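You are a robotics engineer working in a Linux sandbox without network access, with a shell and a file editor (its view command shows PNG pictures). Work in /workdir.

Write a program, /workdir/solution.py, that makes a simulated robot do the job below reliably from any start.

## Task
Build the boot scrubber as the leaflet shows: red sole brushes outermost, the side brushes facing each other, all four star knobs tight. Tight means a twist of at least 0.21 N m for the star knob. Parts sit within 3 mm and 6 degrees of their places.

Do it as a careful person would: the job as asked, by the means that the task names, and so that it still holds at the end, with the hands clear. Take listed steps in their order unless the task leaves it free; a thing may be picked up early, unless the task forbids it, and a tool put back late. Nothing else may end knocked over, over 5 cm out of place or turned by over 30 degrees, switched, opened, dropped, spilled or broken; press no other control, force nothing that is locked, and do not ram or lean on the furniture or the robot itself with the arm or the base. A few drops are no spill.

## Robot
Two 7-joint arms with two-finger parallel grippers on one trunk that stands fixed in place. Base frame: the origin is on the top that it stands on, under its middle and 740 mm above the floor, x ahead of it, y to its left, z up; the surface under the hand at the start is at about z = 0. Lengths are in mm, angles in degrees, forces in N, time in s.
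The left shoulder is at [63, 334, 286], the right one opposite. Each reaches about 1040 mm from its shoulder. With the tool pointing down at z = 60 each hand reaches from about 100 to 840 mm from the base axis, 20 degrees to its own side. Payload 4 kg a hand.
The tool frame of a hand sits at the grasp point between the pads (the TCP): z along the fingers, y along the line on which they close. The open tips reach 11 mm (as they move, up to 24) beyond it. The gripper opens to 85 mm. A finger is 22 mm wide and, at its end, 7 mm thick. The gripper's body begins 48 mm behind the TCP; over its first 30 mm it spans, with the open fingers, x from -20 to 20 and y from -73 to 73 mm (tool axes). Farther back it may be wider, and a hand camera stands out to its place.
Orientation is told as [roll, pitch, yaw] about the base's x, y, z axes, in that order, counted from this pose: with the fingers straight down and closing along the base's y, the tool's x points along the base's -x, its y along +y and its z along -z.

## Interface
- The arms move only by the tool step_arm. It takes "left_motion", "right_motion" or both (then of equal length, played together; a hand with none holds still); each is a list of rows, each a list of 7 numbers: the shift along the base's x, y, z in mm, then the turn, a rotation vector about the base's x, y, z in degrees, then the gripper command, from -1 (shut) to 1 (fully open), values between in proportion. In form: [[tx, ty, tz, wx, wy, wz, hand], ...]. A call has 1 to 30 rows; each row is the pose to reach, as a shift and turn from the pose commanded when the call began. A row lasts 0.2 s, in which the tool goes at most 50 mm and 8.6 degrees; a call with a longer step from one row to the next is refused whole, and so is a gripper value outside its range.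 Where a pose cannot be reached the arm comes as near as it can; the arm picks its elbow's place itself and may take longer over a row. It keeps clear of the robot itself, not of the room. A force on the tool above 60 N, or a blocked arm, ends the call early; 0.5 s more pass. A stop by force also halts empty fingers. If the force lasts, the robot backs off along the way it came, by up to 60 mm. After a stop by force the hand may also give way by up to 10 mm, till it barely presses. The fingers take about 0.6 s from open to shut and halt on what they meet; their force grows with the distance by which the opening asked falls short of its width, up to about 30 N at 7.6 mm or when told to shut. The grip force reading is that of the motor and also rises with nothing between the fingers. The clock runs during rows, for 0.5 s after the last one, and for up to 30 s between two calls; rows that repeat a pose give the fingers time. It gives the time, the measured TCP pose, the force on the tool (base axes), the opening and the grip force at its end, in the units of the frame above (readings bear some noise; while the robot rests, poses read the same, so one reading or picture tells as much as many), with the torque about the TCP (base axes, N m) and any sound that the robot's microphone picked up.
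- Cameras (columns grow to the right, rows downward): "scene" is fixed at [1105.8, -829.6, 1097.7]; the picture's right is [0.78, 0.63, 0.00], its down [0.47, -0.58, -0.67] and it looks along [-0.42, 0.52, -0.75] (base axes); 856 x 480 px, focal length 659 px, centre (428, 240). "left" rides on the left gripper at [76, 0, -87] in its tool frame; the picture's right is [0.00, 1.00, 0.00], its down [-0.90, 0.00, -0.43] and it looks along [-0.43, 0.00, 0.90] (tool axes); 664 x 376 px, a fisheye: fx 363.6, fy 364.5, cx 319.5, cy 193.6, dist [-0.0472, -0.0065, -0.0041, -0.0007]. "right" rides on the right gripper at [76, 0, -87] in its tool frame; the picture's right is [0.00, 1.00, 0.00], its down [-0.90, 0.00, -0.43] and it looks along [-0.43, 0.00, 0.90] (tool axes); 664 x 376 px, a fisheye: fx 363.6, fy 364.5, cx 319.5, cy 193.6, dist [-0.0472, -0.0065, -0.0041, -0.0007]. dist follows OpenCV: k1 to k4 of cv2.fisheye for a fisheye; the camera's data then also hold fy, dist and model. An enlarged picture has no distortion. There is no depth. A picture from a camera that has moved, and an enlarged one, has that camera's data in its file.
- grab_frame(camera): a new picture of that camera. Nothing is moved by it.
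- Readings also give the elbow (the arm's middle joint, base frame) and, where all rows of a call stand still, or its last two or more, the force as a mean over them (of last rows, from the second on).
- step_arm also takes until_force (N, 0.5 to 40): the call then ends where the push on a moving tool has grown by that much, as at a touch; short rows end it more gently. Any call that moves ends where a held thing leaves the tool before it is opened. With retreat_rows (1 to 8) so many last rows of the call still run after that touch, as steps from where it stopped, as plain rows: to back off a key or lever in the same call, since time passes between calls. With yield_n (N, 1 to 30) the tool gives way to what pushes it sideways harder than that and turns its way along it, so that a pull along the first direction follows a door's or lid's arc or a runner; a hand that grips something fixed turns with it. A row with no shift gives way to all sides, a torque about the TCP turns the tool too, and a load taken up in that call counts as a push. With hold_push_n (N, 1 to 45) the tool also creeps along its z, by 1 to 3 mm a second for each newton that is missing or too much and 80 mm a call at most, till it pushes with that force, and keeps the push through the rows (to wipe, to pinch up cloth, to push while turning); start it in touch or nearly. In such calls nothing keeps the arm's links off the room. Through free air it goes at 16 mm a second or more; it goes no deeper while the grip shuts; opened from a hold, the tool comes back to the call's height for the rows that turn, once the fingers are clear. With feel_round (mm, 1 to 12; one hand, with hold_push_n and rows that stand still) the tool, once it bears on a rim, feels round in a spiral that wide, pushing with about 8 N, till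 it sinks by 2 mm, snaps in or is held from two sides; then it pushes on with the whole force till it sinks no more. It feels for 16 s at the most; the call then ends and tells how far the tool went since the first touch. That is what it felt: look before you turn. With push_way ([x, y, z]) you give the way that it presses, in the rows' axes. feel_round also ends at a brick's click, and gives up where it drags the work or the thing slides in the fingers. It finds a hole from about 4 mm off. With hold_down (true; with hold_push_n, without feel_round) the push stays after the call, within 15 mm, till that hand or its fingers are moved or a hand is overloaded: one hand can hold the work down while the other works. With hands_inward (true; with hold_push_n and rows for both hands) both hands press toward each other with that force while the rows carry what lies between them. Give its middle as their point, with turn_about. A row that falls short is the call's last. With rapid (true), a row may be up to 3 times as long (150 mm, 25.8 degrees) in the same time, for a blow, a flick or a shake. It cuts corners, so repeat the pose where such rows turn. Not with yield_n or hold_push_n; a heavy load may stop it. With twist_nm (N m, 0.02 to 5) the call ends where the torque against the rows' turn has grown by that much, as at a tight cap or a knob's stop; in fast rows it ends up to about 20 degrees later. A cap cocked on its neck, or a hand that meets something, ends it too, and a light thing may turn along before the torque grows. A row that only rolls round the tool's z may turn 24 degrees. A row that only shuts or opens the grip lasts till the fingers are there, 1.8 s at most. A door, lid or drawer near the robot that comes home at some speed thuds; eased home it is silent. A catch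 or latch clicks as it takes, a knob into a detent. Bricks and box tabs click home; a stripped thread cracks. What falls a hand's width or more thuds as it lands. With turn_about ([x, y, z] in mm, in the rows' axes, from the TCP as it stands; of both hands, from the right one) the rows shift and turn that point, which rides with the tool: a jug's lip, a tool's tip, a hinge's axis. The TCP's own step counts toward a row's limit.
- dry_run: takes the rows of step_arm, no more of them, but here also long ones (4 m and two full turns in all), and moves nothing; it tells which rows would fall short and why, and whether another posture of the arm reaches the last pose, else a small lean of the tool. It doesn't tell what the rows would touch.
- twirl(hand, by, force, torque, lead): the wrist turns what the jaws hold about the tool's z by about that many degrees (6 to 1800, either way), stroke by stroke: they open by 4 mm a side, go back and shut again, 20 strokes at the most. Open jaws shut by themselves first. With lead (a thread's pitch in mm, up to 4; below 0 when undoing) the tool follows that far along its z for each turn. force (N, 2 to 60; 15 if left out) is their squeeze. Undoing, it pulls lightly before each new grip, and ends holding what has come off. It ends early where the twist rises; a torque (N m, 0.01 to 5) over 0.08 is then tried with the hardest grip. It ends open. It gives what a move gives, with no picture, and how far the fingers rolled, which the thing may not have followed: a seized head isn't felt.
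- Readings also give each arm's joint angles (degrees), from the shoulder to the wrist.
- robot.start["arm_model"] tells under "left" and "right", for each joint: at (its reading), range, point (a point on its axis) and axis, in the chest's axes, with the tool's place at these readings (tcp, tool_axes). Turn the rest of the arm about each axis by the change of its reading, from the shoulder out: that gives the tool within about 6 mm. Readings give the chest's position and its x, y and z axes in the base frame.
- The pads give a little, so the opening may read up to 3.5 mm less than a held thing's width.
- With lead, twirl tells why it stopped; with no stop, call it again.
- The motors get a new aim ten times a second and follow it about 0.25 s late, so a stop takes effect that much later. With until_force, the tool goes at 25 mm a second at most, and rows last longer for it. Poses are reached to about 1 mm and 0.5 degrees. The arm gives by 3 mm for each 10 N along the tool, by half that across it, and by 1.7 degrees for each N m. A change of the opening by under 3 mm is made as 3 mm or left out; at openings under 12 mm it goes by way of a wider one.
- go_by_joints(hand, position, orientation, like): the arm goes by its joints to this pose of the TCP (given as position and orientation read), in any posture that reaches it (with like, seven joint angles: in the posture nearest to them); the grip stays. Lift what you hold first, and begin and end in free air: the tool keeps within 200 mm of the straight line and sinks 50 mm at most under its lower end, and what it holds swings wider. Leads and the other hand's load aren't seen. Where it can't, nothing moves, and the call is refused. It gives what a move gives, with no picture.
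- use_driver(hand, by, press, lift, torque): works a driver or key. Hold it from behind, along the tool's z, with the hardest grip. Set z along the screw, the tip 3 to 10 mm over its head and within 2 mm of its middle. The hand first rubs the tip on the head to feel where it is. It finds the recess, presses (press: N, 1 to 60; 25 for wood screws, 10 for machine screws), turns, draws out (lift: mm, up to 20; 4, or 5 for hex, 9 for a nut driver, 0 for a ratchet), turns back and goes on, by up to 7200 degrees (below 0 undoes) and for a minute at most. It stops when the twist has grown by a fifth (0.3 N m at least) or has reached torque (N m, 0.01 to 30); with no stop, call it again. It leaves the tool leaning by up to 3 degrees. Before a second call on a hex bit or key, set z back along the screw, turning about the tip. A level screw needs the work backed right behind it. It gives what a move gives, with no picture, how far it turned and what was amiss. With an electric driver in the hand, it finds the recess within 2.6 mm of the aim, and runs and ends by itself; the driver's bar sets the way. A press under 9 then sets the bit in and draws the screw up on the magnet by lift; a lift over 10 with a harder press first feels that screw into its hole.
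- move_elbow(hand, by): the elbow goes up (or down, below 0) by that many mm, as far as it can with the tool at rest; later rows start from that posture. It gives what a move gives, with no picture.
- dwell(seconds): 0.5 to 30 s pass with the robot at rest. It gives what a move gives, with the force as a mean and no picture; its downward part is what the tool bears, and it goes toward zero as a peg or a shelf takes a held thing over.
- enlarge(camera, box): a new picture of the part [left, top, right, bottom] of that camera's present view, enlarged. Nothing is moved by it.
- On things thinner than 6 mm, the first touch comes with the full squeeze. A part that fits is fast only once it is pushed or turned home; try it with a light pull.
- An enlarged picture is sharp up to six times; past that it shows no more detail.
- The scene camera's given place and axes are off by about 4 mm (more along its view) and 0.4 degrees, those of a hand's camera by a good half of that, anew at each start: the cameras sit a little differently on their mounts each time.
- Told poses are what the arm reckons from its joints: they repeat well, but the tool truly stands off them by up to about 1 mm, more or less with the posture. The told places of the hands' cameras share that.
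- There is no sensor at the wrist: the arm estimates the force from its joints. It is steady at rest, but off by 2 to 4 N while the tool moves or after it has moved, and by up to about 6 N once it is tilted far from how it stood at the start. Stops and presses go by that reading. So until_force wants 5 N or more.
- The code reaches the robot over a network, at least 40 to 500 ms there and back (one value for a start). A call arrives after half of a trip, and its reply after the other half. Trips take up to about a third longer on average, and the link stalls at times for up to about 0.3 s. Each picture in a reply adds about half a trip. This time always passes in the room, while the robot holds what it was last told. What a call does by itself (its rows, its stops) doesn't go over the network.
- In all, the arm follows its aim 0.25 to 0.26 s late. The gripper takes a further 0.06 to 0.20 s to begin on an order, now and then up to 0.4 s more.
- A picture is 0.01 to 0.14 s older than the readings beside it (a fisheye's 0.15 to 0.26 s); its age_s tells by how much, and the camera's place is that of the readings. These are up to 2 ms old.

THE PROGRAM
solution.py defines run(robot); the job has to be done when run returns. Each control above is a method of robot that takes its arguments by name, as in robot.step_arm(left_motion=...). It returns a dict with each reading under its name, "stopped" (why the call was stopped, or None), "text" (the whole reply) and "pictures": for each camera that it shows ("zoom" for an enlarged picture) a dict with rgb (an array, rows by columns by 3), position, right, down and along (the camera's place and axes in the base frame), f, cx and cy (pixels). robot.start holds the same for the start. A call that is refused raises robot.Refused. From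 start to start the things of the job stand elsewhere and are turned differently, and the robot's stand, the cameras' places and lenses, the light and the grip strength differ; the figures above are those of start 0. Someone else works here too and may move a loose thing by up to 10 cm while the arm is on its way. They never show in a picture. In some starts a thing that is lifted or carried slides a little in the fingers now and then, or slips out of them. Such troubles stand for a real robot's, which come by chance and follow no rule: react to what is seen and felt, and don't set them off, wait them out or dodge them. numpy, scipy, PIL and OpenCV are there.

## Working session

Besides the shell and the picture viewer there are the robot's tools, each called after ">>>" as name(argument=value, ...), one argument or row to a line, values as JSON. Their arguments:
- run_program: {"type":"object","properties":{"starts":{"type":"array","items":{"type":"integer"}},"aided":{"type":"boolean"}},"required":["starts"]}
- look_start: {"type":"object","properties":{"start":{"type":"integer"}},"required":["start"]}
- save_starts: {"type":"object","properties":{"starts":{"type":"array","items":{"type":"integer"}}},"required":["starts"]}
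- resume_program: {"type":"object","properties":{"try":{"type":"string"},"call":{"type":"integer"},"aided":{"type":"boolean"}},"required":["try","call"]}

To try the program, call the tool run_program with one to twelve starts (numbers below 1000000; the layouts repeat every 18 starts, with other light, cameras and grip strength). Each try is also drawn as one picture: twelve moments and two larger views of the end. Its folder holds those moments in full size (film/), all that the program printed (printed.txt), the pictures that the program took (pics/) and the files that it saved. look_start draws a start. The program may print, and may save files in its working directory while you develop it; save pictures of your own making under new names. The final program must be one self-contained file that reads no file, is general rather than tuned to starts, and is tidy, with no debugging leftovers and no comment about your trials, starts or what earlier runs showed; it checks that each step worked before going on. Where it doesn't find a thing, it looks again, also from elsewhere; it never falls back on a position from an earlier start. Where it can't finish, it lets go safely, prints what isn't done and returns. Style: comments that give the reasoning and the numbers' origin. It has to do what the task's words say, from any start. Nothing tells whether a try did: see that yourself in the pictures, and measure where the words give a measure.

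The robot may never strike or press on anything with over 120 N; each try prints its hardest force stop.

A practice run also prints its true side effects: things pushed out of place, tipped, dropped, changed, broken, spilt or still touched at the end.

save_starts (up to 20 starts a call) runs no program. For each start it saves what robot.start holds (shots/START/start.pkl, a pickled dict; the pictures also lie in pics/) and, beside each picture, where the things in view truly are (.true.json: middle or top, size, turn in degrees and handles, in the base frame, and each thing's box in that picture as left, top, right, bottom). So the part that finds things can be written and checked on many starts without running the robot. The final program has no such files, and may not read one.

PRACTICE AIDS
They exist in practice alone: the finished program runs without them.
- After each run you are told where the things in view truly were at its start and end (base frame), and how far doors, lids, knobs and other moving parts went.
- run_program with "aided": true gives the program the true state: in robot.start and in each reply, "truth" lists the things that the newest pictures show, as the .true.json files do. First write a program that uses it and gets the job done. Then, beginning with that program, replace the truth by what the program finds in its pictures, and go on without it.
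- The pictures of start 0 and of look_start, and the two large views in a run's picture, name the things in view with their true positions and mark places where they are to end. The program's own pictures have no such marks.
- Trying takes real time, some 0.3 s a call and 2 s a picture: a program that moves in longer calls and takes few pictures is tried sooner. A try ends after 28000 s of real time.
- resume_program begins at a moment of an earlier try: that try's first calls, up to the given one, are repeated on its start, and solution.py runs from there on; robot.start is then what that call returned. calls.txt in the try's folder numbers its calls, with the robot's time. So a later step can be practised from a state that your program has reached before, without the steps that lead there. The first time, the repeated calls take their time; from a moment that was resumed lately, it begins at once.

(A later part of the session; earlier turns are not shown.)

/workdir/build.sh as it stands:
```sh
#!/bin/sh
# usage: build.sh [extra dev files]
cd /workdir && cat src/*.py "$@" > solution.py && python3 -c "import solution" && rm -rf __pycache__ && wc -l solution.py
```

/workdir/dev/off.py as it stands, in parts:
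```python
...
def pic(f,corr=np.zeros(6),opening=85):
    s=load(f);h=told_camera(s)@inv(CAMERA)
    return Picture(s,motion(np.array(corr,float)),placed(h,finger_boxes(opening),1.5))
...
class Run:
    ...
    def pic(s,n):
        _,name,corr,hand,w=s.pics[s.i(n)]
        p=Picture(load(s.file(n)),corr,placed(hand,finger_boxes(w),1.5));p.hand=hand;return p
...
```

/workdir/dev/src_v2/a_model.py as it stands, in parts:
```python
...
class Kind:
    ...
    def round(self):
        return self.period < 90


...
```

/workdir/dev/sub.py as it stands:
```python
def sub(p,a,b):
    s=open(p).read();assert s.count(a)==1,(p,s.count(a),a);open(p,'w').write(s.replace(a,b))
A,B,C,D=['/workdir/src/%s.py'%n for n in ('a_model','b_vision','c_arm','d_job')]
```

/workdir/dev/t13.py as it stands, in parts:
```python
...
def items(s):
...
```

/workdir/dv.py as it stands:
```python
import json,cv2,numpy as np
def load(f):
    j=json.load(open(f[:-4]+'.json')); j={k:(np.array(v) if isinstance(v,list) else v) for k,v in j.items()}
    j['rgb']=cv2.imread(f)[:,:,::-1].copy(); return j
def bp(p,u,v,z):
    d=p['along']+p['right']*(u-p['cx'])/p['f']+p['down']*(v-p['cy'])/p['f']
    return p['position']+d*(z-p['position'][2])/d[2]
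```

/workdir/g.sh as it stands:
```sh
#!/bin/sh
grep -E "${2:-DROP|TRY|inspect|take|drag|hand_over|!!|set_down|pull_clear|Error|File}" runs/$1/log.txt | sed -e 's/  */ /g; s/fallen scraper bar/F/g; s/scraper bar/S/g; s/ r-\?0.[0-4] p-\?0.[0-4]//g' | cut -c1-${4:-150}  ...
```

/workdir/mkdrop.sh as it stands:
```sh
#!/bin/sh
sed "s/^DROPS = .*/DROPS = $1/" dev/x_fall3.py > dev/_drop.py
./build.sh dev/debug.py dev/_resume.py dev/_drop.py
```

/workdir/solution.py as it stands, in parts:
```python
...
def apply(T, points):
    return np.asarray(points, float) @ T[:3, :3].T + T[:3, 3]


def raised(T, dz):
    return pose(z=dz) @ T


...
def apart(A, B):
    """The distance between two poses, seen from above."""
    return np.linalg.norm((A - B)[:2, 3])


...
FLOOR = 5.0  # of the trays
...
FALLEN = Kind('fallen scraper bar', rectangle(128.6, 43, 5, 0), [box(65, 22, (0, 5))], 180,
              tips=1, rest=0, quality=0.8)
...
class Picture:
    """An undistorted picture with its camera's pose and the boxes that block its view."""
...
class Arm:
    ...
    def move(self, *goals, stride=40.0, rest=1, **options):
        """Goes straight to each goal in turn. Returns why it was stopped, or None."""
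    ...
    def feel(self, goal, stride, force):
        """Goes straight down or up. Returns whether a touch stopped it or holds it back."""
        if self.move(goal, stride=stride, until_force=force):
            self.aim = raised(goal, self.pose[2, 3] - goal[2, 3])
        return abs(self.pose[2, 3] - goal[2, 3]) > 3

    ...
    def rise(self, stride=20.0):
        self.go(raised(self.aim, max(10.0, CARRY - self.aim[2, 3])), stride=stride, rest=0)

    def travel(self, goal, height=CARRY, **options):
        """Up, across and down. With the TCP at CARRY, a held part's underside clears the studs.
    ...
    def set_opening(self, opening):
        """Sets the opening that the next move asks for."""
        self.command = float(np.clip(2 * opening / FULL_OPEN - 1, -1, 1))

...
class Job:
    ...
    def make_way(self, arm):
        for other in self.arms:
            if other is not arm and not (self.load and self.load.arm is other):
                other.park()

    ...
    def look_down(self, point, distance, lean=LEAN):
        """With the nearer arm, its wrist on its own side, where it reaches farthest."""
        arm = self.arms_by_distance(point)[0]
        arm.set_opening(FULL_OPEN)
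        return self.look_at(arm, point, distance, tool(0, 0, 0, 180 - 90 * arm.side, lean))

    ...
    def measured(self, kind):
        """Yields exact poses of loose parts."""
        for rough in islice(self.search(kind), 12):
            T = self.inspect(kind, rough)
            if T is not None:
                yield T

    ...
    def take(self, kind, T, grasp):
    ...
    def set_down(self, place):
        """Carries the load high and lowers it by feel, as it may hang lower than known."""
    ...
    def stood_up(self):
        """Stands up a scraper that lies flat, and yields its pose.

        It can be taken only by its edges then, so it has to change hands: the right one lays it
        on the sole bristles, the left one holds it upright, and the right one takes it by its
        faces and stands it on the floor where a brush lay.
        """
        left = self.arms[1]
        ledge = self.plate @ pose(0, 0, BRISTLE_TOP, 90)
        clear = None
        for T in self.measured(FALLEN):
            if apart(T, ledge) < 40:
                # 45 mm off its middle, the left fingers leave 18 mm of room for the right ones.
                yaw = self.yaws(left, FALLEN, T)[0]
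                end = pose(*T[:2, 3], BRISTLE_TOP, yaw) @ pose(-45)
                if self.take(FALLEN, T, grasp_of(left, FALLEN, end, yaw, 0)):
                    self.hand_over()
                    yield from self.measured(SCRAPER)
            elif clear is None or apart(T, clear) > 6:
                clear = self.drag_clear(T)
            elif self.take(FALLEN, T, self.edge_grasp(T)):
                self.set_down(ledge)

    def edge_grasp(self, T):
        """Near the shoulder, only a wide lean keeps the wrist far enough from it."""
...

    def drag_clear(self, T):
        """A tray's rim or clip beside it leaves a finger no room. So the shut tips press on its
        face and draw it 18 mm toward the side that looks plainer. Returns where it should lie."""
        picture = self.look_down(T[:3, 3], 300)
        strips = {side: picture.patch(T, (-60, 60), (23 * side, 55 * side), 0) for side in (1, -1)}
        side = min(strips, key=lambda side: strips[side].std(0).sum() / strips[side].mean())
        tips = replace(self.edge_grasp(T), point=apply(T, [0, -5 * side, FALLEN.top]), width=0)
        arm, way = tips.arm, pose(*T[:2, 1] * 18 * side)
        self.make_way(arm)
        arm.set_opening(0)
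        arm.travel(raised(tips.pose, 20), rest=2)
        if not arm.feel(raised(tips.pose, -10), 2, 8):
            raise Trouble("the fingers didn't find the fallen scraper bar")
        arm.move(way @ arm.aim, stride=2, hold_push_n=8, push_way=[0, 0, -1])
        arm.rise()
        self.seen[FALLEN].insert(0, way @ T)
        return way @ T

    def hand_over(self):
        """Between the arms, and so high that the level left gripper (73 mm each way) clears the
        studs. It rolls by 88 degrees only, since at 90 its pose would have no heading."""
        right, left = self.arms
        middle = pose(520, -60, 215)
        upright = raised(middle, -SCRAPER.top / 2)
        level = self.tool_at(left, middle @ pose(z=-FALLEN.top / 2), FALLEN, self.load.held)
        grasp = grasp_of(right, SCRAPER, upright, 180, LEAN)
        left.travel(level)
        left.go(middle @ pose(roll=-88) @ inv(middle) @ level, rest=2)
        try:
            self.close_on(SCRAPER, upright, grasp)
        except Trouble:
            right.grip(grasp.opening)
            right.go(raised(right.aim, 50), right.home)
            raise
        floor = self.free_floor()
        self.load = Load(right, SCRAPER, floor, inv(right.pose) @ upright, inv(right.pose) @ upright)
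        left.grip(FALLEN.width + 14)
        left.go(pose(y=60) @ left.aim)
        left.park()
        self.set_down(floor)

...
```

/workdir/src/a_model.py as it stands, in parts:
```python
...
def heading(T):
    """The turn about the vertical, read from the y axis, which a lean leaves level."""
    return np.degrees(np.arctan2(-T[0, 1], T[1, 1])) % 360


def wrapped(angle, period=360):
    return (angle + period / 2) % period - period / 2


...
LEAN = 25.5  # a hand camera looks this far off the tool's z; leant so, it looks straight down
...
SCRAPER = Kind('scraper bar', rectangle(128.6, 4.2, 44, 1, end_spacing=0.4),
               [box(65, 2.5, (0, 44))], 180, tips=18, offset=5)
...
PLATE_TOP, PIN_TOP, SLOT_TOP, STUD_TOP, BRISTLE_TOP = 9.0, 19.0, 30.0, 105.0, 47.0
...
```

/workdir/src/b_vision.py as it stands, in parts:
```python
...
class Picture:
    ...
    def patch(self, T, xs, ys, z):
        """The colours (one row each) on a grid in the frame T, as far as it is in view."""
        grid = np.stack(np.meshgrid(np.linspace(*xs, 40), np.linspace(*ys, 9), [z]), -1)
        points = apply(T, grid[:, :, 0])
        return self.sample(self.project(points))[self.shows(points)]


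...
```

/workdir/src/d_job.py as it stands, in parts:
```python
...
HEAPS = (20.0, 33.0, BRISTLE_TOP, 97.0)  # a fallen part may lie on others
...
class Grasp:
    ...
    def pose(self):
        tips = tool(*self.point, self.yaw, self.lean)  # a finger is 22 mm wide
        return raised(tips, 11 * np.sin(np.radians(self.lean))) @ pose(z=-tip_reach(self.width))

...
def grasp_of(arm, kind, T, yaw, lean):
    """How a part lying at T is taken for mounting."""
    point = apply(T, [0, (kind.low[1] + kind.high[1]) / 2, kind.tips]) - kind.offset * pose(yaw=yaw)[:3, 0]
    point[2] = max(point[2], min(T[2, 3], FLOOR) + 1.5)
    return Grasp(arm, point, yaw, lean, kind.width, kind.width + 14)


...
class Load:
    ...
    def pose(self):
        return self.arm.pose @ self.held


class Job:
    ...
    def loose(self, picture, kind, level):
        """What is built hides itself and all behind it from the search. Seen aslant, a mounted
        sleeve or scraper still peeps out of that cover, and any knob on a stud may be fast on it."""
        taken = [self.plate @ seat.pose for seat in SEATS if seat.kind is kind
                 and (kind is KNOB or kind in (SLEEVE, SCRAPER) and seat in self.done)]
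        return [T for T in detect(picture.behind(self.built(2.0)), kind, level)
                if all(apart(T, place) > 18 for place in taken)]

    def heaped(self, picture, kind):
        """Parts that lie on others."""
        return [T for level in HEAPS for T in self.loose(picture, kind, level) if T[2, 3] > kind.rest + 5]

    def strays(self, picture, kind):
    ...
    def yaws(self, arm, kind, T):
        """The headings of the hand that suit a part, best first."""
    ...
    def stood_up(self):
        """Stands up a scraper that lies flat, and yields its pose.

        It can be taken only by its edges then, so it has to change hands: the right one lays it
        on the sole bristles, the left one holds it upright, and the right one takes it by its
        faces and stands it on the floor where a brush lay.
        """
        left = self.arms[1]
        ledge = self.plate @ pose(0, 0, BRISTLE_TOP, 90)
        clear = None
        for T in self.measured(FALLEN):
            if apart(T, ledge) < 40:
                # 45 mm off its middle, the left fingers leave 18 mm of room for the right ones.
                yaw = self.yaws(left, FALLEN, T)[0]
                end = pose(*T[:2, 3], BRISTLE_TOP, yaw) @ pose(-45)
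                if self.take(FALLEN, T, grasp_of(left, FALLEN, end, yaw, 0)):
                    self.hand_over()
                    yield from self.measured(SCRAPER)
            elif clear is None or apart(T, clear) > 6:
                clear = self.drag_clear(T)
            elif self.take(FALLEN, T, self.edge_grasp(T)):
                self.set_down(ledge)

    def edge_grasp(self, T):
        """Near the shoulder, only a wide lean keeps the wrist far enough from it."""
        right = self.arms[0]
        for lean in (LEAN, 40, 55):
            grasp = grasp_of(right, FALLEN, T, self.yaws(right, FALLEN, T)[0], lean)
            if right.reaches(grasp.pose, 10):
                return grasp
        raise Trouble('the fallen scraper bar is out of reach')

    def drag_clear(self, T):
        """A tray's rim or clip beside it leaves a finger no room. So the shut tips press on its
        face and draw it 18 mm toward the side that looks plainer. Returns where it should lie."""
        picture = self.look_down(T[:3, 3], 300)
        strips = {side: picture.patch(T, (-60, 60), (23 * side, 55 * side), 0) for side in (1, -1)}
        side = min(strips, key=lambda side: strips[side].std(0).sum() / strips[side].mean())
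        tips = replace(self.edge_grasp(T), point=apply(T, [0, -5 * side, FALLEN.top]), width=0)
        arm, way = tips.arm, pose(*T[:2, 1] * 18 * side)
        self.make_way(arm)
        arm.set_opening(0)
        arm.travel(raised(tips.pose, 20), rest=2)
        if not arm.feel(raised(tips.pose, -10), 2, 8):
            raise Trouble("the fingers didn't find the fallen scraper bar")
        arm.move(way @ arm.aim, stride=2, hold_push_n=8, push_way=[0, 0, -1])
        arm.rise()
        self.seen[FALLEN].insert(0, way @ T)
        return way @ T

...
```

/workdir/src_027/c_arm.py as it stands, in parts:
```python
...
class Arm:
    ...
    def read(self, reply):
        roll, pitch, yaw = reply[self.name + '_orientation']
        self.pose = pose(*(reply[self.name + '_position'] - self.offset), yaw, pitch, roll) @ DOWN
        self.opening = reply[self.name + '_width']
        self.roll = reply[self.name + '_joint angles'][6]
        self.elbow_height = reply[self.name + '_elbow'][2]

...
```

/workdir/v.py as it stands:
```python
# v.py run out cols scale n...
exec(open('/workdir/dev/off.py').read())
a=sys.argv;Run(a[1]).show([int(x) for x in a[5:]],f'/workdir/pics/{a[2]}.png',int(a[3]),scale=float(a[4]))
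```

```bash
cd /workdir && tail -12 runs/035_start102/log.txt | sed -e 's/  */ /g' | cut -c1-330; md5sum keep/solution_029.py
```

```text
 216 step_ r t 301.0 <554.0 -307.8 85.3 r-45.6 p18.5 y-97.5> err [-4.9 -1.3 6.7] F [0.2, -0.8, 1.3] [-0.28, -0.46, -0.14] w 5.0 q7 89 el [463.0, -404.0, 381.0] sl 13 ['right hand out of reach, approached as far as the arm can: row 7 (row 7: joint 6 at its end (1 is at the shoulder); short by 8.0 mm and 7.0 degrees)']
 217 step_ r t 301.8 <554.0 -307.7 84.9 r-45.5 p18.5 y-97.9> err [-4.9 -1.2 6.3] F [0.1, -1.2, 0.6] [-0.24, -0.41, -0.18] w 5.0 q7 89 el [462.2, -406.1, 383.0] sl 13 ['right hand out of reach, approached as far as the arm can: row 1 (row 1: joint 6 at its end (1 is at the shoulder); short by 8.0 mm and 7.0 degrees)']
 218 step_ r t 303.0 <554.0 -307.7 84.8 r-45.5 p18.5 y-97.9> err [-0. -0. -0.1] F [0.1, -1.2, 0.6] [-0.23, -0.42, -0.19] w 5.0 q7 89 el [462.2, -406.1, 383.0] sl 13 
 219 step_ r t 304.2 <555.1 -308.6 97.0 r-45.0 p18.9 y-97.8> err [ 1.1 -0.9 -7.9] F [0.4, 0.0, -0.7] [-0.05, -0.19, -0.03] w 5.0 q7 89 el [460.1, -408.0, 391.0] sl 15 {'until_force': 15} ['right hand out of reach, approached as far as the arm can: row 3 (row 3: joint 6 at its end (1 is at the shoulder); short by 3.0 mm and 1.0 d
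 220 step_ r t 305.2 <555.2 -308.6 106.8 r-44.5 p18.6 y-98.1> err [ 1.2 -0.9 -55.2] F [1.0, -1.2, -0.9] [0.0, -0.07, -0.1] w 5.0 q7 88 el [456.9, -408.0, 401.0] sl 16 ['right hand out of reach, approached as far as the arm can: row 2 (row 2: joint 6 at its end (1 is at the shoulder); short by 9.0 mm and 0.0 degrees)']
 221 step_ r t 306.2 <556.4 -309.5 119.3 r-43.7 p18.7 y-97.9> err [ 2.4 -1.8 -42.7] F [-1.1, -1.7, -1.6] [0.11, -0.25, -0.31] w 5.0 q7 88 el [454.1, -408.8, 410.0] sl 17 ['right hand out of reach, approached as far as the arm can: row 2 (row 2: joint 6 at its end (1 is at the shoulder); short by 6.0 mm and 1.0 degrees)']
 !! free_hands the right hand ended 43 mm short (None)
 222 step_ r t 307.4 <556.4 -309.5 118.9 r-43.8 p18.7 y-97.9> err [-0. -0. -0.4] F [-1.1, -1.6, -1.5] [0.11, -0.24, -0.3] w 5.0 q7 88 el [454.1, -408.8, 410.0] sl 17 
 223 step_ r t 308.8 <557.1 -309.8 134.9 r-43.1 p18.8 y-98.2> err [ 0.7 -0.3 -4.3] F [-0.2, -1.2, -1.5] [0.13, -0.19, -0.36] w 5.0 q7 83 el [449.0, -428.0, 414.0] sl 19 {'until_force': 15} ['right hand out of reach, approached as far as the arm can: row 4 (row 4: joint 6 at its end (1 is at the shoulder); short by 4.0 mm and 1.0
 224 step_ r t 309.8 <557.1 -310.2 143.1 r-42.4 p19.0 y-98.4> err [ 0.7 -0.7 -18.9] F [-0.8, -0.3, -1.3] [-0.22, -0.23, -0.18] w 5.0 q7 83 el [445.1, -431.0, 421.9] sl 20 ['right hand out of reach, approached as far as the arm can: row 2 (row 2: joint 6 at its end (1 is at the shoulder); short by 7.0 mm and 1.0 degrees)']
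 225 step_ r t 310.6 <557.1 -310.3 145.7 r-42.3 p19.0 y-98.4> err [ 0.7 -0.8 -16.3] F [-0.8, 0.2, -1.7] [-0.26, -0.18, -0.1] w 5.0 q7 84 el [445.0, -425.0, 427.1] sl 21 ['right hand out of reach, approached as far as the arm can: row 1 (row 1: joint 6 at its end (1 is at the shoulder); short by 7.0 mm and 1.0 degrees)']
 !! free_hands the right hand ended 16 mm short (None)
eb3d7ad21df3955d7c1233aaa8c85b27  keep/solution_029.py
```

```bash
cd /workdir && ./mkdrop.sh "[(0, -290, 30, 10, -45), (10, 0, 110, 0, -45)]"
```

```text
1579 solution.py
```

>>> resume_program(
  try="028_start102",
  call=199,
)

```text
start 102: the program ran to its end; ended at 586 s after 169 calls; force stops 0; side effects: none; picture: runs/036_start102/film.png
truly, at the start (base frame, mm): scrubber plate middle [524.0, -17.0, 53.0], turned 90.0 degrees; red sole brush middle [541.0, -292.0, 24.0], turned 91.0 degrees; black sole brush middle [599.0, -291.0, 24.0], turned 91.0 degrees; black sole brush middle [425.0, -293.0, 24.0], turned 91.0 degrees; red sole brush middle [483.0, -293.0, 24.0], turned 91.0 degrees; scraper bar middle [369.0, -297.0, 27.0], turned 91.0 degrees; clamp bar middle [610.0, 292.0, 17.0], turned 94.0 degrees; side brush middle [480.0, 282.0, 23.0], turned 94.0 degrees; scraper bar middle [329.0, -298.0, 27.0], turned 91.0 degrees; clamp bar middle [556.0, 288.0, 17.0], turned 94.0 degrees; side brush middle [381.0, 274.0, 23.0], turned 94.0 degrees; spacer sleeve middle [594.0, -441.0, 20.0], turned 91.0 degrees; spacer sleeve middle [524.0, -442.0, 20.0], turned 91.0 degrees; spacer sleeve middle [454.0, -443.0, 20.0], turned 91.0 degrees; spacer sleeve middle [384.0, -444.0, 20.0], turned 91.0 degrees; star knob middle [588.0, 449.0, 14.0],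 turned 94.0 degrees
truly, at the end (base frame, mm): scrubber plate middle [524.0, -17.0, 53.0], turned 90.0 degrees; red sole brush middle [593.0, -16.0, 28.0], turned 90.0 degrees; black sole brush middle [501.0, -16.0, 28.0], turned 90.0 degrees; black sole brush middle [547.0, -16.0, 28.0], turned 90.0 degrees; red sole brush middle [455.0, -16.0, 28.0], turned 90.0 degrees; scraper bar middle [504.0, -311.0, 8.0], turned 102.0 degrees; clamp bar middle [610.0, 292.0, 17.0], turned 94.0 degrees; side brush middle [480.0, 282.0, 23.0], turned 94.0 degrees; scraper bar middle [647.0, -16.0, 31.0], turned 90.0 degrees; clamp bar middle [556.0, 288.0, 17.0], turned 94.0 degrees; side brush middle [381.0, 274.0, 23.0], turned 94.0 degrees; spacer sleeve middle [594.0, -441.0, 20.0], turned 91.0 degrees; spacer sleeve middle [524.0, -442.0, 20.0], turned 91.0 degrees; spacer sleeve middle [454.0, -443.0, 20.0], turned 91.0 degrees; spacer sleeve middle [384.0, -444.0, 20.0], turned 91.0 degrees; star knob middle [588.0, 449.0, 14.0], turned 94.0 degrees
fetched after drop 0 call 213
drop 1 try 0 no scraper bar is to be had
The boot scrubber is built.
done 5 calls 368 clock 586.2 real 360 cpu 73
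```

```bash
cd /workdir && ./g.sh 036_start102
```

```text
 inspect [S <369.8 -297.9 4.3 y90.6>] -> <369.5 -298.3 5.0 y90.6> pic206 
 take [S <369.5 -298.3 5.0 y90.6> G(r [ 369.4 -293.3 23. ] y271 l26 w5/19)] -> True pic212 
DROP 1 <524.7 -307.3 29.8 r-45.0 p0.1 y100.2> call 216
 inspect [F <504.6 -312.0 5.3 y101.5>] -> <504.3 -312.3 5.0 y101.5> pic277 
 drag_clear [<504.3 -312.3 5.0 y101.5>] -> <521.9 -308.8 5.0 y101.5> pic280 
 inspect [F <521.9 -308.8 5.0 y101.5>] -> None pic289 
 inspect [F <504.3 -311.7 5.1 r0.0 p1.4 y101.6>] -> <504.3 -311.9 5.0 y101.5> pic292 
 drag_clear [<504.3 -311.9 5.0 y101.5>] -> <522.0 -308.4 5.0 y101.5> pic295 
 inspect [F <522.0 -308.4 5.0 y101.5>] -> None pic304 
 inspect [F <504.3 -311.6 5.3 r0.2 p1.2 y101.6>] -> <504.6 -311.8 5.0 y101.4> pic307 
 drag_clear [<504.6 -311.8 5.0 y101.4>] -> <522.3 -308.2 5.0 y101.4> pic310 
 inspect [F <522.3 -308.2 5.0 y101.4>] -> None pic319 
 inspect [F <504.7 -311.8 5.3 r-0.2 p1.6 y101.5>] -> <504.3 -312.3 5.0 y101.5> pic322 
 drag_clear [<504.3 -312.3 5.0 y101.5>] -> <521.9 -308.7 5.0 y101.5> pic325 
 inspect [F <521.9 -308.7 5.0 y101.5>] -> None pic334 
 inspect [F <504.5 -311.8 5.1 r-0.2 p1.5 y101.5>] -> <504.5 -312.1 5.0 y101.4> pic337 
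 drag_clear [<504.5 -312.1 5.0 y101.4>] -> <522.2 -308.5 5.0 y101.4> pic340 
 inspect [F <522.2 -308.5 5.0 y101.4>] -> None pic348 
 inspect [F <504.4 -311.5 4.9 r-0.1 p1.5 y101.6>] -> <504.5 -311.8 5.0 y101.5> pic351 
 drag_clear [<504.5 -311.8 5.0 y101.5>] -> <522.1 -308.2 5.0 y101.5> pic354 
 inspect [F <522.1 -308.2 5.0 y101.5>] -> None pic363 
 !! fetch no S is to be had
TRY 1 0 no S is to be had
```

```bash
cd /workdir && python3 - <<'E'
exec(open('/workdir/dev/off.py').read())
for name,n,T in (('031_start115',77,pose(293.9,-300.4,0,88.8)),('031_start115',80,pose(293.9,-300.4,0,88.8)),('031_start115',89,pose(276.8,-300.2,0,90.1)),('036_start102',277,pose(504.3,-312.3,5,101.5)),('036_start102',280,pose(504.3,-312.3,5,101.5)),('036_start102',295,pose(504.3,-312.3,5,101.5))):
    p=Run(name).pic(n)
    for xs,ys in ((30,(25,38)),(30,(24,42)),(60,(23,55))):
        st=[p.patch(T,(-xs,xs),(ys[0]*s,ys[1]*s),0) for s in (1,-1)]
        print(name,n,xs,ys,[(len(s),round(float(s.std(0).sum()/s.mean()),3)) for s in st])
E
python3 v.py 036_start102 a 2 0.7 280 289
```

```text
031_start115 77 30 (25, 38) [(360, 0.182), (360, 0.926)]
031_start115 77 30 (24, 42) [(360, 0.249), (360, 0.861)]
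031_start115 77 60 (23, 55) [(360, 0.315), (360, 0.864)]
031_start115 80 30 (25, 38) [(360, 0.173), (360, 0.846)]
031_start115 80 30 (24, 42) [(360, 0.234), (360, 0.809)]
031_start115 80 60 (23, 55) [(360, 0.295), (360, 0.798)]
031_start115 89 30 (25, 38) [(360, 0.188), (360, 0.126)]
031_start115 89 30 (24, 42) [(360, 0.259), (360, 0.238)]
031_start115 89 60 (23, 55) [(360, 0.283), (360, 0.822)]
036_start102 277 30 (25, 38) [(360, 0.178), (360, 0.164)]
036_start102 277 30 (24, 42) [(360, 0.248), (360, 0.2)]
036_start102 277 60 (23, 55) [(360, 0.321), (360, 0.236)]
036_start102 280 30 (25, 38) [(360, 0.189), (360, 0.165)]
036_start102 280 30 (24, 42) [(360, 0.253), (360, 0.195)]
036_start102 280 60 (23, 55) [(360, 0.28), (360, 0.223)]
036_start102 295 30 (25, 38) [(360, 0.181), (360, 0.169)]
036_start102 295 30 (24, 42) [(360, 0.244), (360, 0.196)]
036_start102 295 60 (23, 55) [(360, 0.29), (360, 0.221)]
```

View /workdir/pics/a.png

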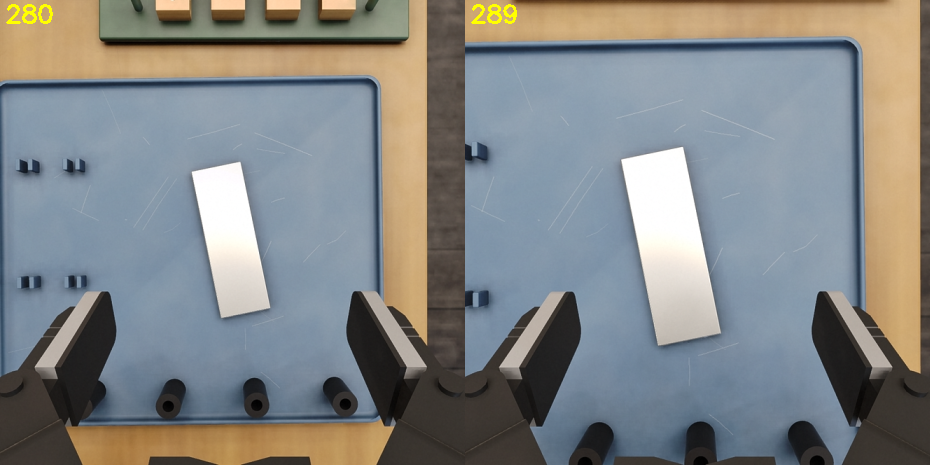

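```bash
cd /workdir && python3 - <<'E'
exec(open('/workdir/dev/sub.py').read())
sub(D,'''        clear = None
        for T in self.measured(FALLEN):
''','''        for T in islice(self.measured(FALLEN), 5):
''')
sub(D,'''            elif clear is None or apart(T, clear) > 6:
                clear = self.drag_clear(T)
            elif self.take(FALLEN, T, self.edge_grasp(T)):
                self.set_down(ledge)
''','''            elif self.lies_free(T) and self.take(FALLEN, T, self.edge_grasp(T)):
                self.set_down(ledge)
''')
s=open(D).read()
a=s.index('    def drag_clear(');b=s.index('    def hand_over(')
s=s[:a]+'''    def lies_free(self, T):
        """Whether the ground is plain where the fingers go: its colours scatter by 0.2 of their
        mean, those of a tray's rim by 0.8. If not, the shut tips press on the scraper's face and
        draw it toward the plainer side."""
        if T[2, 3] > FLOOR + 5:  # it lies on something, with air beside it
            return True
        picture = self.look_down(T[:3, 3], 300)
        strips = {side: picture.patch(T, (-30, 30), (25 * side, 38 * side), 0) for side in (1, -1)}
        scatter = {side: colours.std(0).sum() / colours.mean() for side, colours in strips.items()}
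        if max(scatter.values()) < 0.35:
            return True
        side = min(scatter, key=scatter.get)
        tips = replace(self.edge_grasp(T), point=apply(T, [0, -5 * side, FALLEN.top]), width=0)
        arm, way = tips.arm, pose(*T[:2, 1] * 14 * side)
        self.make_way(arm)
        arm.set_opening(0)
        arm.travel(raised(tips.pose, 20), rest=2)
        if arm.feel(raised(tips.pose, -10), 2, 8):
            arm.move(way @ arm.aim, stride=2, hold_push_n=20, push_way=[0, 0, -1])
        arm.rise()
        self.seen[FALLEN].insert(0, way @ T)
        return False

'''+s[b:]
open(D,'w').write(s)
E
cat > dev/x_force.py <<'E'

_lf = Job.lies_free
_once = []
def _lf2(self, T):
    if not _once:
        _once.append(1)
        global _patch
        _patch = Picture.patch
        def noisy(s, T, xs, ys, z):
            c = _patch(s, T, xs, ys, z)
            if ys[0] == 25: c = c.copy(); c[::2] *= 0.2
            return c
        Picture.patch = noisy
        try: return _lf(self, T)
        finally: Picture.patch = _patch
    return _lf(self, T)
Job.lies_free = _lf2
E
sed -i 's/inspect|take|drag|/inspect|take|lies_free|/' g.sh
./mkdrop.sh "[(0, -290, 30, 10, -45), (10, 0, 110, 0, -45)]"; cat dev/x_force.py >> solution.py
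```

```text
1581 solution.py
```

>>> resume_program(
  try="028_start102",
  call=199,
)

```text
start 102: the program ran to its end; ended at 777 s after 261 calls; force stops 0; side effects: none; picture: runs/037_start102/film.png
truly, at the start (base frame, mm): scrubber plate middle [524.0, -17.0, 53.0], turned 90.0 degrees; red sole brush middle [541.0, -292.0, 24.0], turned 91.0 degrees; black sole brush middle [599.0, -291.0, 24.0], turned 91.0 degrees; black sole brush middle [425.0, -293.0, 24.0], turned 91.0 degrees; red sole brush middle [483.0, -293.0, 24.0], turned 91.0 degrees; scraper bar middle [369.0, -297.0, 27.0], turned 91.0 degrees; clamp bar middle [610.0, 292.0, 17.0], turned 94.0 degrees; side brush middle [480.0, 282.0, 23.0], turned 94.0 degrees; scraper bar middle [329.0, -298.0, 27.0], turned 91.0 degrees; clamp bar middle [556.0, 288.0, 17.0], turned 94.0 degrees; side brush middle [381.0, 274.0, 23.0], turned 94.0 degrees; spacer sleeve middle [594.0, -441.0, 20.0], turned 91.0 degrees; spacer sleeve middle [524.0, -442.0, 20.0], turned 91.0 degrees; spacer sleeve middle [454.0, -443.0, 20.0], turned 91.0 degrees; spacer sleeve middle [384.0, -444.0, 20.0], turned 91.0 degrees; star knob middle [588.0, 449.0, 14.0], turned 94.0 degrees
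truly, at the end (base frame, mm): scrubber plate middle [524.0, -17.0, 53.0], turned 90.0 degrees; red sole brush middle [593.0, -16.0, 28.0], turned 90.0 degrees; black sole brush middle [500.0, -16.0, 28.0], turned 90.0 degrees; black sole brush middle [547.0, -16.0, 28.0], turned 90.0 degrees; red sole brush middle [455.0, -16.0, 28.0], turned 90.0 degrees; scraper bar middle [525.0, -18.0, 30.0], turned -90.0 degrees; clamp bar middle [610.0, 292.0, 17.0], turned 94.0 degrees; side brush middle [480.0, 282.0, 23.0], turned 94.0 degrees; scraper bar middle [647.0, -16.0, 31.0], turned 90.0 degrees; clamp bar middle [556.0, 288.0, 17.0], turned 94.0 degrees; side brush middle [381.0, 274.0, 23.0], turned 94.0 degrees; spacer sleeve middle [594.0, -441.0, 20.0], turned 91.0 degrees; spacer sleeve middle [524.0, -442.0, 20.0], turned 91.0 degrees; spacer sleeve middle [454.0, -443.0, 20.0], turned 91.0 degrees; spacer sleeve middle [384.0, -444.0, 20.0], turned 91.0 degrees; star knob middle [588.0, 449.0, 14.0], turned 94.0 degrees
fetched after drop 0 call 213
drop 1 try 0 the fingers shut to 0 mm, not on the scraper bar
fetched after drop 1 call 384
drop 2 try 0 the fingers shut to 0 mm, not on the scraper bar
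drop 2 try 1 the fingers shut to 0 mm, not on the scraper bar
drop 2 try 2 the fingers shut to 0 mm, not on the scraper bar
FAILED after drop 2
The boot scrubber is built.
done 5 calls 460 clock 777.4 real 539 cpu 121
```

```bash
cd /workdir && ./g.sh 037_start102
```

```text
 inspect [S <369.8 -297.9 4.3 y90.6>] -> <369.6 -298.1 5.0 y90.6> pic206 
 take [S <369.6 -298.1 5.0 y90.6> G(r [ 369.6 -293.1 23. ] y271 l26 w5/19)] -> True pic212 
DROP 1 <524.7 -307.5 30.1 r-44.9 p-0.1 y100.1> call 216
 inspect [S <620.0 -31.4 92.7 y89.9>] -> None pic245 
 inspect [S <641.0 -36.2 87.9 y89.9>] -> <645.9 -37.8 87.0 y90.0> pic248 
 !! take the fingers shut to 0 mm, not on the S
TRY 1 0 the fingers shut to 0 mm, not on the S
 inspect [F <503.8 -311.7 5.6 y99.8>] -> <503.3 -311.4 5.0 y99.7> pic311 
 lies_free [<503.3 -311.4 5.0 y99.7>] -> False pic314 
 inspect [F <517.1 -309.1 5.0 y99.7>] -> <503.3 -311.5 5.0 y99.7> pic323 
 lies_free [<503.3 -311.5 5.0 y99.7>] -> True pic326 
 take [F <503.3 -311.5 5.0 y99.7> G(r [ 503.3 -311.5 6.5] y280 l26 w44/58)] -> True pic332 
>> set_down [<524.4 -17.1 46.6 y90.0>] call 333
 inspect [F <524.4 -17.1 46.6 y90.0>] -> <524.5 -16.1 47.5 r0.0 p0.5 y90.0> pic342 
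 take [F <524.5 -16.1 47.5 r0.0 p0.5 y90.0> G(l [524.5 -61.1 48. ] y90 l0 w44/58)] -> True pic352 
>> set_down [<599.8 -292.1 5.0 y90.7>] call 367
 hand_over [] -> None pic360 
 inspect [S <599.8 -292.1 5.0 y90.7>] -> <599.7 -292.2 5.0 y90.7> pic377 
 take [S <599.7 -292.2 5.0 y90.7> G(r [ 599.6 -287.2 23. ] y271 l26 w5/19)] -> True pic383 
DROP 2 <534.3 -16.4 109.8 r-45.1 p-0.1 y90.2> call 387
 inspect [S <541.1 -16.7 13.9 y89.9>] -> <542.2 -17.3 9.0 y90.0> pic397 
>> pull_clear [S <542.2 -17.3 9.0 y90.0>] call 397
 !! take the fingers shut to 0 mm, not on the S
TRY 2 0 the fingers shut to 0 mm, not on the S
 inspect [S <538.5 -18.7 6.5 y89.9>] -> None pic411 
 inspect [S <538.7 -18.6 5.6 y89.9>] -> <538.6 -18.6 5.0 y90.0> pic431 
>> pull_clear [S <538.6 -18.6 5.0 y90.0>] call 431
 !! take the fingers shut to 0 mm, not on the S
TRY 2 1 the fingers shut to 0 mm, not on the S
 inspect [S <535.1 -18.8 7.0 y90.0>] -> <535.0 -18.6 5.0 y89.9> pic447 
>> pull_clear [S <535.0 -18.6 5.0 y89.9>] call 447
 !! take the fingers shut to 0 mm, not on the S
TRY 2 2 the fingers shut to 0 mm, not on the S
```

```bash
cd /workdir && python3 - <<'E'
exec(open('/workdir/dev/sub.py').read())
sub(D,"hold_push_n=20, push_way","hold_push_n=8, push_way")
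sub(D,"pose(*T[:2, 1] * 14 * side)","pose(*T[:2, 1] * 18 * side)")
sub(D,'''        """Parts that lie on others."""
        return [T for level in HEAPS for T in self.loose(picture, kind, level) if T[2, 3] > kind.rest + 5]
''','''        """Parts that lie on others. A scraper can stand on the bed of sole bristles only."""
        if kind is SCRAPER:
            return [T for T in self.loose(picture, kind, BRISTLE_TOP)
                    if abs(T[2, 3] - BRISTLE_TOP) < 8 and apart(T, self.plate) < 100]
        return [T for level in HEAPS for T in self.loose(picture, kind, level) if T[2, 3] > kind.rest + 5]
''')
sub(D,'''            if apart(T, ledge) < 40:
''','''            if apart(T, ledge) < 15 and abs(wrapped(heading(T) - heading(ledge), 180)) < 15:
''')
sub(D,'''        for lean in (LEAN, 40, 55):
            grasp = grasp_of(right, FALLEN, T, self.yaws(right, FALLEN, T)[0], lean)
''','''        for yaw, lean in product(self.yaws(right, FALLEN, T), (LEAN, 10, 40, 55)):
            grasp = grasp_of(right, FALLEN, T, yaw, lean)
''')
import json,glob
for f in sorted(glob.glob('/workdir/shots/*/pics/*scene*.true.json'),key=lambda f:int(f.split('/')[3]))[:18]:
    t=json.load(open(f)); t=t if isinstance(t,list) else t.get('things',t)
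    print(f.split('/')[3],[ (round(x.get('middle',[0,0])[0]),round(x.get('middle',[0,0])[1])) for x in t if 'scraper' in x['name'] or 'plate' in x['name']],end=' ')
E
./mkdrop.sh "[(-150, -280, 45, 0, -45), (10, 10, 90, 75, -45)]"
```

```text
0 [(0, 0), (0, 0), (0, 0)] 1 [(0, 0), (0, 0), (0, 0)] 2 [(0, 0), (0, 0), (0, 0)] 3 [(0, 0), (0, 0), (0, 0)] 4 [(0, 0), (0, 0), (0, 0)] 5 [(0, 0), (0, 0), (0, 0)] 6 [(0, 0), (0, 0), (0, 0)] 7 [(0, 0), (0, 0), (0, 0)] 8 [(0, 0), (0, 0), (0, 0)] 9 [(0, 0), (0, 0), (0, 0)] 10 [(0, 0), (0, 0), (0, 0)] 11 [(0, 0), (0, 0), (0, 0)] 12 [(0, 0), (0, 0), (0, 0)] 13 [(0, 0), (0, 0), (0, 0)] 14 [(0, 0), (0, 0), (0, 0)] 15 [(0, 0), (0, 0), (0, 0)] 16 [(0, 0), (0, 0), (0, 0)] 17 [(0, 0), (0, 0), (0, 0)] 1584 solution.py
```

>>> resume_program(
  try="028_start102",
  call=199,
)

```text
start 102: the program ran to its end; ended at 320 s after 29 calls; force stops 0; side effects: none; picture: runs/038_start102/film.png
truly, at the start (base frame, mm): scrubber plate middle [524.0, -17.0, 53.0], turned 90.0 degrees; red sole brush middle [541.0, -292.0, 24.0], turned 91.0 degrees; black sole brush middle [599.0, -291.0, 24.0], turned 91.0 degrees; black sole brush middle [425.0, -293.0, 24.0], turned 91.0 degrees; red sole brush middle [483.0, -293.0, 24.0], turned 91.0 degrees; scraper bar middle [369.0, -297.0, 27.0], turned 91.0 degrees; clamp bar middle [610.0, 292.0, 17.0], turned 94.0 degrees; side brush middle [480.0, 282.0, 23.0], turned 94.0 degrees; scraper bar middle [329.0, -298.0, 27.0], turned 91.0 degrees; clamp bar middle [556.0, 288.0, 17.0], turned 94.0 degrees; side brush middle [381.0, 274.0, 23.0], turned 94.0 degrees; spacer sleeve middle [594.0, -441.0, 20.0], turned 91.0 degrees; spacer sleeve middle [524.0, -442.0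, 20.0], turned 91.0 degrees; spacer sleeve middle [454.0, -443.0, 20.0], turned 91.0 degrees; spacer sleeve middle [384.0, -444.0, 20.0], turned 91.0 degrees; star knob middle [588.0, 449.0, 14.0], turned 94.0 degrees
truly, at the end (base frame, mm): scrubber plate middle [524.0, -17.0, 53.0], turned 90.0 degrees; red sole brush middle [593.0, -16.0, 28.0], turned 90.0 degrees; black sole brush middle [501.0, -16.0, 28.0], turned 90.0 degrees; black sole brush middle [547.0, -16.0, 28.0], turned 90.0 degrees; red sole brush middle [455.0, -16.0, 28.0], turned 90.0 degrees; scraper bar middle [369.0, -297.0, 27.0], turned 91.0 degrees; clamp bar middle [610.0, 292.0, 17.0], turned 94.0 degrees; side brush middle [480.0, 282.0, 23.0], turned 94.0 degrees; scraper bar middle [647.0, -16.0, 31.0], turned 90.0 degrees; clamp bar middle [556.0, 288.0, 17.0], turned 94.0 degrees; side brush middle [381.0, 274.0, 23.0], turned 94.0 degrees; spacer sleeve middle [594.0, -441.0, 20.0], turned 91.0 degrees; spacer sleeve middle [524.0, -442.0, 20.0], turned 91.0 degrees; spacer sleeve middle [454.0, -443.0, 20.0], turned 91.0 degrees; spacer sleeve middle [384.0, -444.0, 20.0], turned 91.0 degrees; star knob middle [588.0, 449.0, 14.0], turned 94.0 degrees
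fetched after drop 0 call 213
Stopped: the right hand ended 29 mm short (None).
Not done: scraper bar, clamp bar, clamp bar, spacer sleeve, spacer sleeve, spacer sleeve, spacer sleeve, side brush, side brush, star knob, star knob, star knob, star knob.
done 5 calls 228 clock 319.6 real 42 cpu 1
```

```bash
cd /workdir && ./g.sh 038_start102
```

```text
 inspect [S <369.8 -297.9 4.3 y90.6>] -> <369.7 -298.0 5.0 y90.6> pic206 
 take [S <369.7 -298.0 5.0 y90.6> G(r [ 369.7 -293. 23. ] y271 l26 w5/19)] -> True pic212 
>> set_down [<369.6 -298.0 5.0 y90.4>] call 220
```

```bash
cd /workdir && ./mkdrop.sh "[(-149, -281, 60, 0, -8), (-160, -281, 70, 6, 8), (10, 10, 90, 75, -45)]"
```

```text
1584 solution.py
```

>>> resume_program(
  try="028_start102",
  call=199,
)

```text
start 102: the program ran to its end; ended at 1089 s after 415 calls; force stops 0; side effects: none; picture: runs/039_start102/film.png
truly, at the start (base frame, mm): scrubber plate middle [524.0, -17.0, 53.0], turned 90.0 degrees; red sole brush middle [541.0, -292.0, 24.0], turned 91.0 degrees; black sole brush middle [599.0, -291.0, 24.0], turned 91.0 degrees; black sole brush middle [425.0, -293.0, 24.0], turned 91.0 degrees; red sole brush middle [483.0, -293.0, 24.0], turned 91.0 degrees; scraper bar middle [369.0, -297.0, 27.0], turned 91.0 degrees; clamp bar middle [610.0, 292.0, 17.0], turned 94.0 degrees; side brush middle [480.0, 282.0, 23.0], turned 94.0 degrees; scraper bar middle [329.0, -298.0, 27.0], turned 91.0 degrees; clamp bar middle [556.0, 288.0, 17.0], turned 94.0 degrees; side brush middle [381.0, 274.0, 23.0], turned 94.0 degrees; spacer sleeve middle [594.0, -441.0, 20.0], turned 91.0 degrees; spacer sleeve middle [524.0, -442.0, 20.0], turned 91.0 degrees; spacer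 sleeve middle [454.0, -443.0, 20.0], turned 91.0 degrees; spacer sleeve middle [384.0, -444.0, 20.0], turned 91.0 degrees; star knob middle [588.0, 449.0, 14.0], turned 94.0 degrees
truly, at the end (base frame, mm): scrubber plate middle [524.0, -17.0, 53.0], turned 90.0 degrees; red sole brush middle [593.0, -16.0, 28.0], turned 90.0 degrees; black sole brush middle [500.0, -16.0, 28.0], turned 90.0 degrees; black sole brush middle [547.0, -16.0, 28.0], turned 90.0 degrees; red sole brush middle [455.0, -16.0, 28.0], turned 90.0 degrees; scraper bar middle [600.0, -293.0, 27.0], turned 91.0 degrees; clamp bar middle [610.0, 292.0, 17.0], turned 94.0 degrees; side brush middle [480.0, 282.0, 23.0], turned 94.0 degrees; scraper bar middle [647.0, -16.0, 31.0], turned 90.0 degrees; clamp bar middle [556.0, 288.0, 17.0], turned 94.0 degrees; side brush middle [381.0, 274.0, 23.0], turned 94.0 degrees; spacer sleeve middle [594.0, -441.0, 20.0], turned 91.0 degrees; spacer sleeve middle [524.0, -442.0, 20.0], turned 91.0 degrees; spacer sleeve middle [454.0, -443.0, 20.0], turned 91.0 degrees; spacer sleeve middle [384.0, -444.0, 20.0], turned 91.0 degrees; star knob middle [588.0, 449.0, 14.0], turned 94.0 degrees
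fetched after drop 0 call 213
fetched after drop 1 call 333
fetched after drop 2 call 454
fetched after drop 3 call 603
The boot scrubber is built.
done 5 calls 614 clock 1088.5 real 760 cpu 158
```

```bash
cd /workdir && ./g.sh 039_start102
```

```text
 inspect [S <369.8 -297.9 4.3 y90.6>] -> <369.7 -298.0 5.0 y90.6> pic206 
 take [S <369.7 -298.0 5.0 y90.6> G(r [ 369.7 -293. 23. ] y271 l26 w5/19)] -> True pic212 
DROP 1 <376.1 -298.7 59.8 r-8.4 p-0.1 y90.2> call 216
 inspect [F <343.2 -299.3 17.0 r0.9 p-0.4 y96.7>] -> <342.6 -299.1 16.9 r-0.1 p1.4 y96.7> pic275 
 lies_free [<342.6 -299.1 16.9 r-0.1 p1.4 y96.7>] -> True pic275 
 take [F <342.6 -299.1 16.9 r-0.1 p1.4 y96.7> G(r [ 342.6 -299. 17.9] y277 l26 w44/58)] -> True pic281 
>> set_down [<523.9 -17.1 46.5 y89.9>] call 282
 inspect [F <523.9 -17.1 46.5 y89.9>] -> <524.6 -17.0 47.5 r0.7 p0.4 y90.1> pic291 
 take [F <524.6 -17.0 47.5 r0.7 p0.4 y90.1> G(l [524.7 -62. 48. ] y90 l0 w44/58)] -> True pic301 
>> set_down [<599.8 -292.1 5.0 y90.7>] call 316
 hand_over [] -> None pic309 
 inspect [S <599.8 -292.1 5.0 y90.7>] -> <599.8 -292.8 5.0 y90.9> pic326 
 take [S <599.8 -292.8 5.0 y90.9> G(r [ 599.7 -287.8 23. ] y271 l26 w5/19)] -> True pic332 
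DROP 2 <364.0 -297.6 69.0 r7.8 p-0.2 y95.8> call 336
 inspect [F <390.2 -302.7 14.7 r0.6 p-3.9 y111.2>] -> <388.7 -302.3 12.3 r-0.2 p-6.1 y110.6> pic395 
 lies_free [<388.7 -302.3 12.3 r-0.2 p-6.1 y110.6>] -> True pic395 
 take [F <388.7 -302.3 12.3 r-0.2 p-6.1 y110.6> G(r [ 388.7 -302.4 13.3] y291 l26 w44/58)] -> True pic401 
>> set_down [<524.1 -17.2 47.1 y90.0>] call 402
 inspect [F <524.1 -17.2 47.1 y90.0>] -> <524.0 -16.6 47.6 r-0.1 p-0.8 y89.8> pic411 
 take [F <524.0 -16.6 47.6 r-0.1 p-0.8 y89.8> G(l [523.8 -61.6 48. ] y90 l0 w44/58)] -> True pic422 
>> set_down [<599.8 -292.1 5.0 y90.7>] call 437
 hand_over [] -> None pic430 
 inspect [S <599.8 -292.1 5.0 y90.7>] -> <599.5 -291.9 5.0 y90.5> pic447 
 take [S <599.5 -291.9 5.0 y90.5> G(r [ 599.4 -286.9 23. ] y270 l26 w5/19)] -> True pic453 
DROP 3 <534.3 -7.4 89.7 r-45.0 p-0.1 y-14.9> call 459
 inspect [F <526.7 11.6 48.7 y163.5>] -> <525.4 11.6 47.5 y163.4> pic538 
 lies_free [<525.4 11.6 47.5 y163.4>] -> True pic538 
 take [F <525.4 11.6 47.5 y163.4> G(r [525.4 11.6 48.5] y343 l26 w44/58)] -> True pic550 
>> set_down [<524.3 -17.1 46.6 y90.0>] call 551
 inspect [F <524.3 -17.1 46.6 y90.0>] -> <524.7 -16.1 47.5 r-0.2 p0.9 y90.0> pic560 
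 take [F <524.7 -16.1 47.5 r-0.2 p0.9 y90.0> G(l [524.7 -61.1 48. ] y90 l0 w44/58)] -> True pic571 
>> set_down [<599.8 -292.1 5.0 y90.7>] call 586
 hand_over [] -> None pic579 
 inspect [S <599.8 -292.1 5.0 y90.7>] -> <600.7 -293.3 5.0 y90.4> pic596 
 take [S <600.7 -293.3 5.0 y90.4> G(r [ 600.7 -288.3 23. ] y270 l26 w5/19)] -> True pic602 
>> set_down [<600.6 -293.4 5.0 y90.4>] call 606
```

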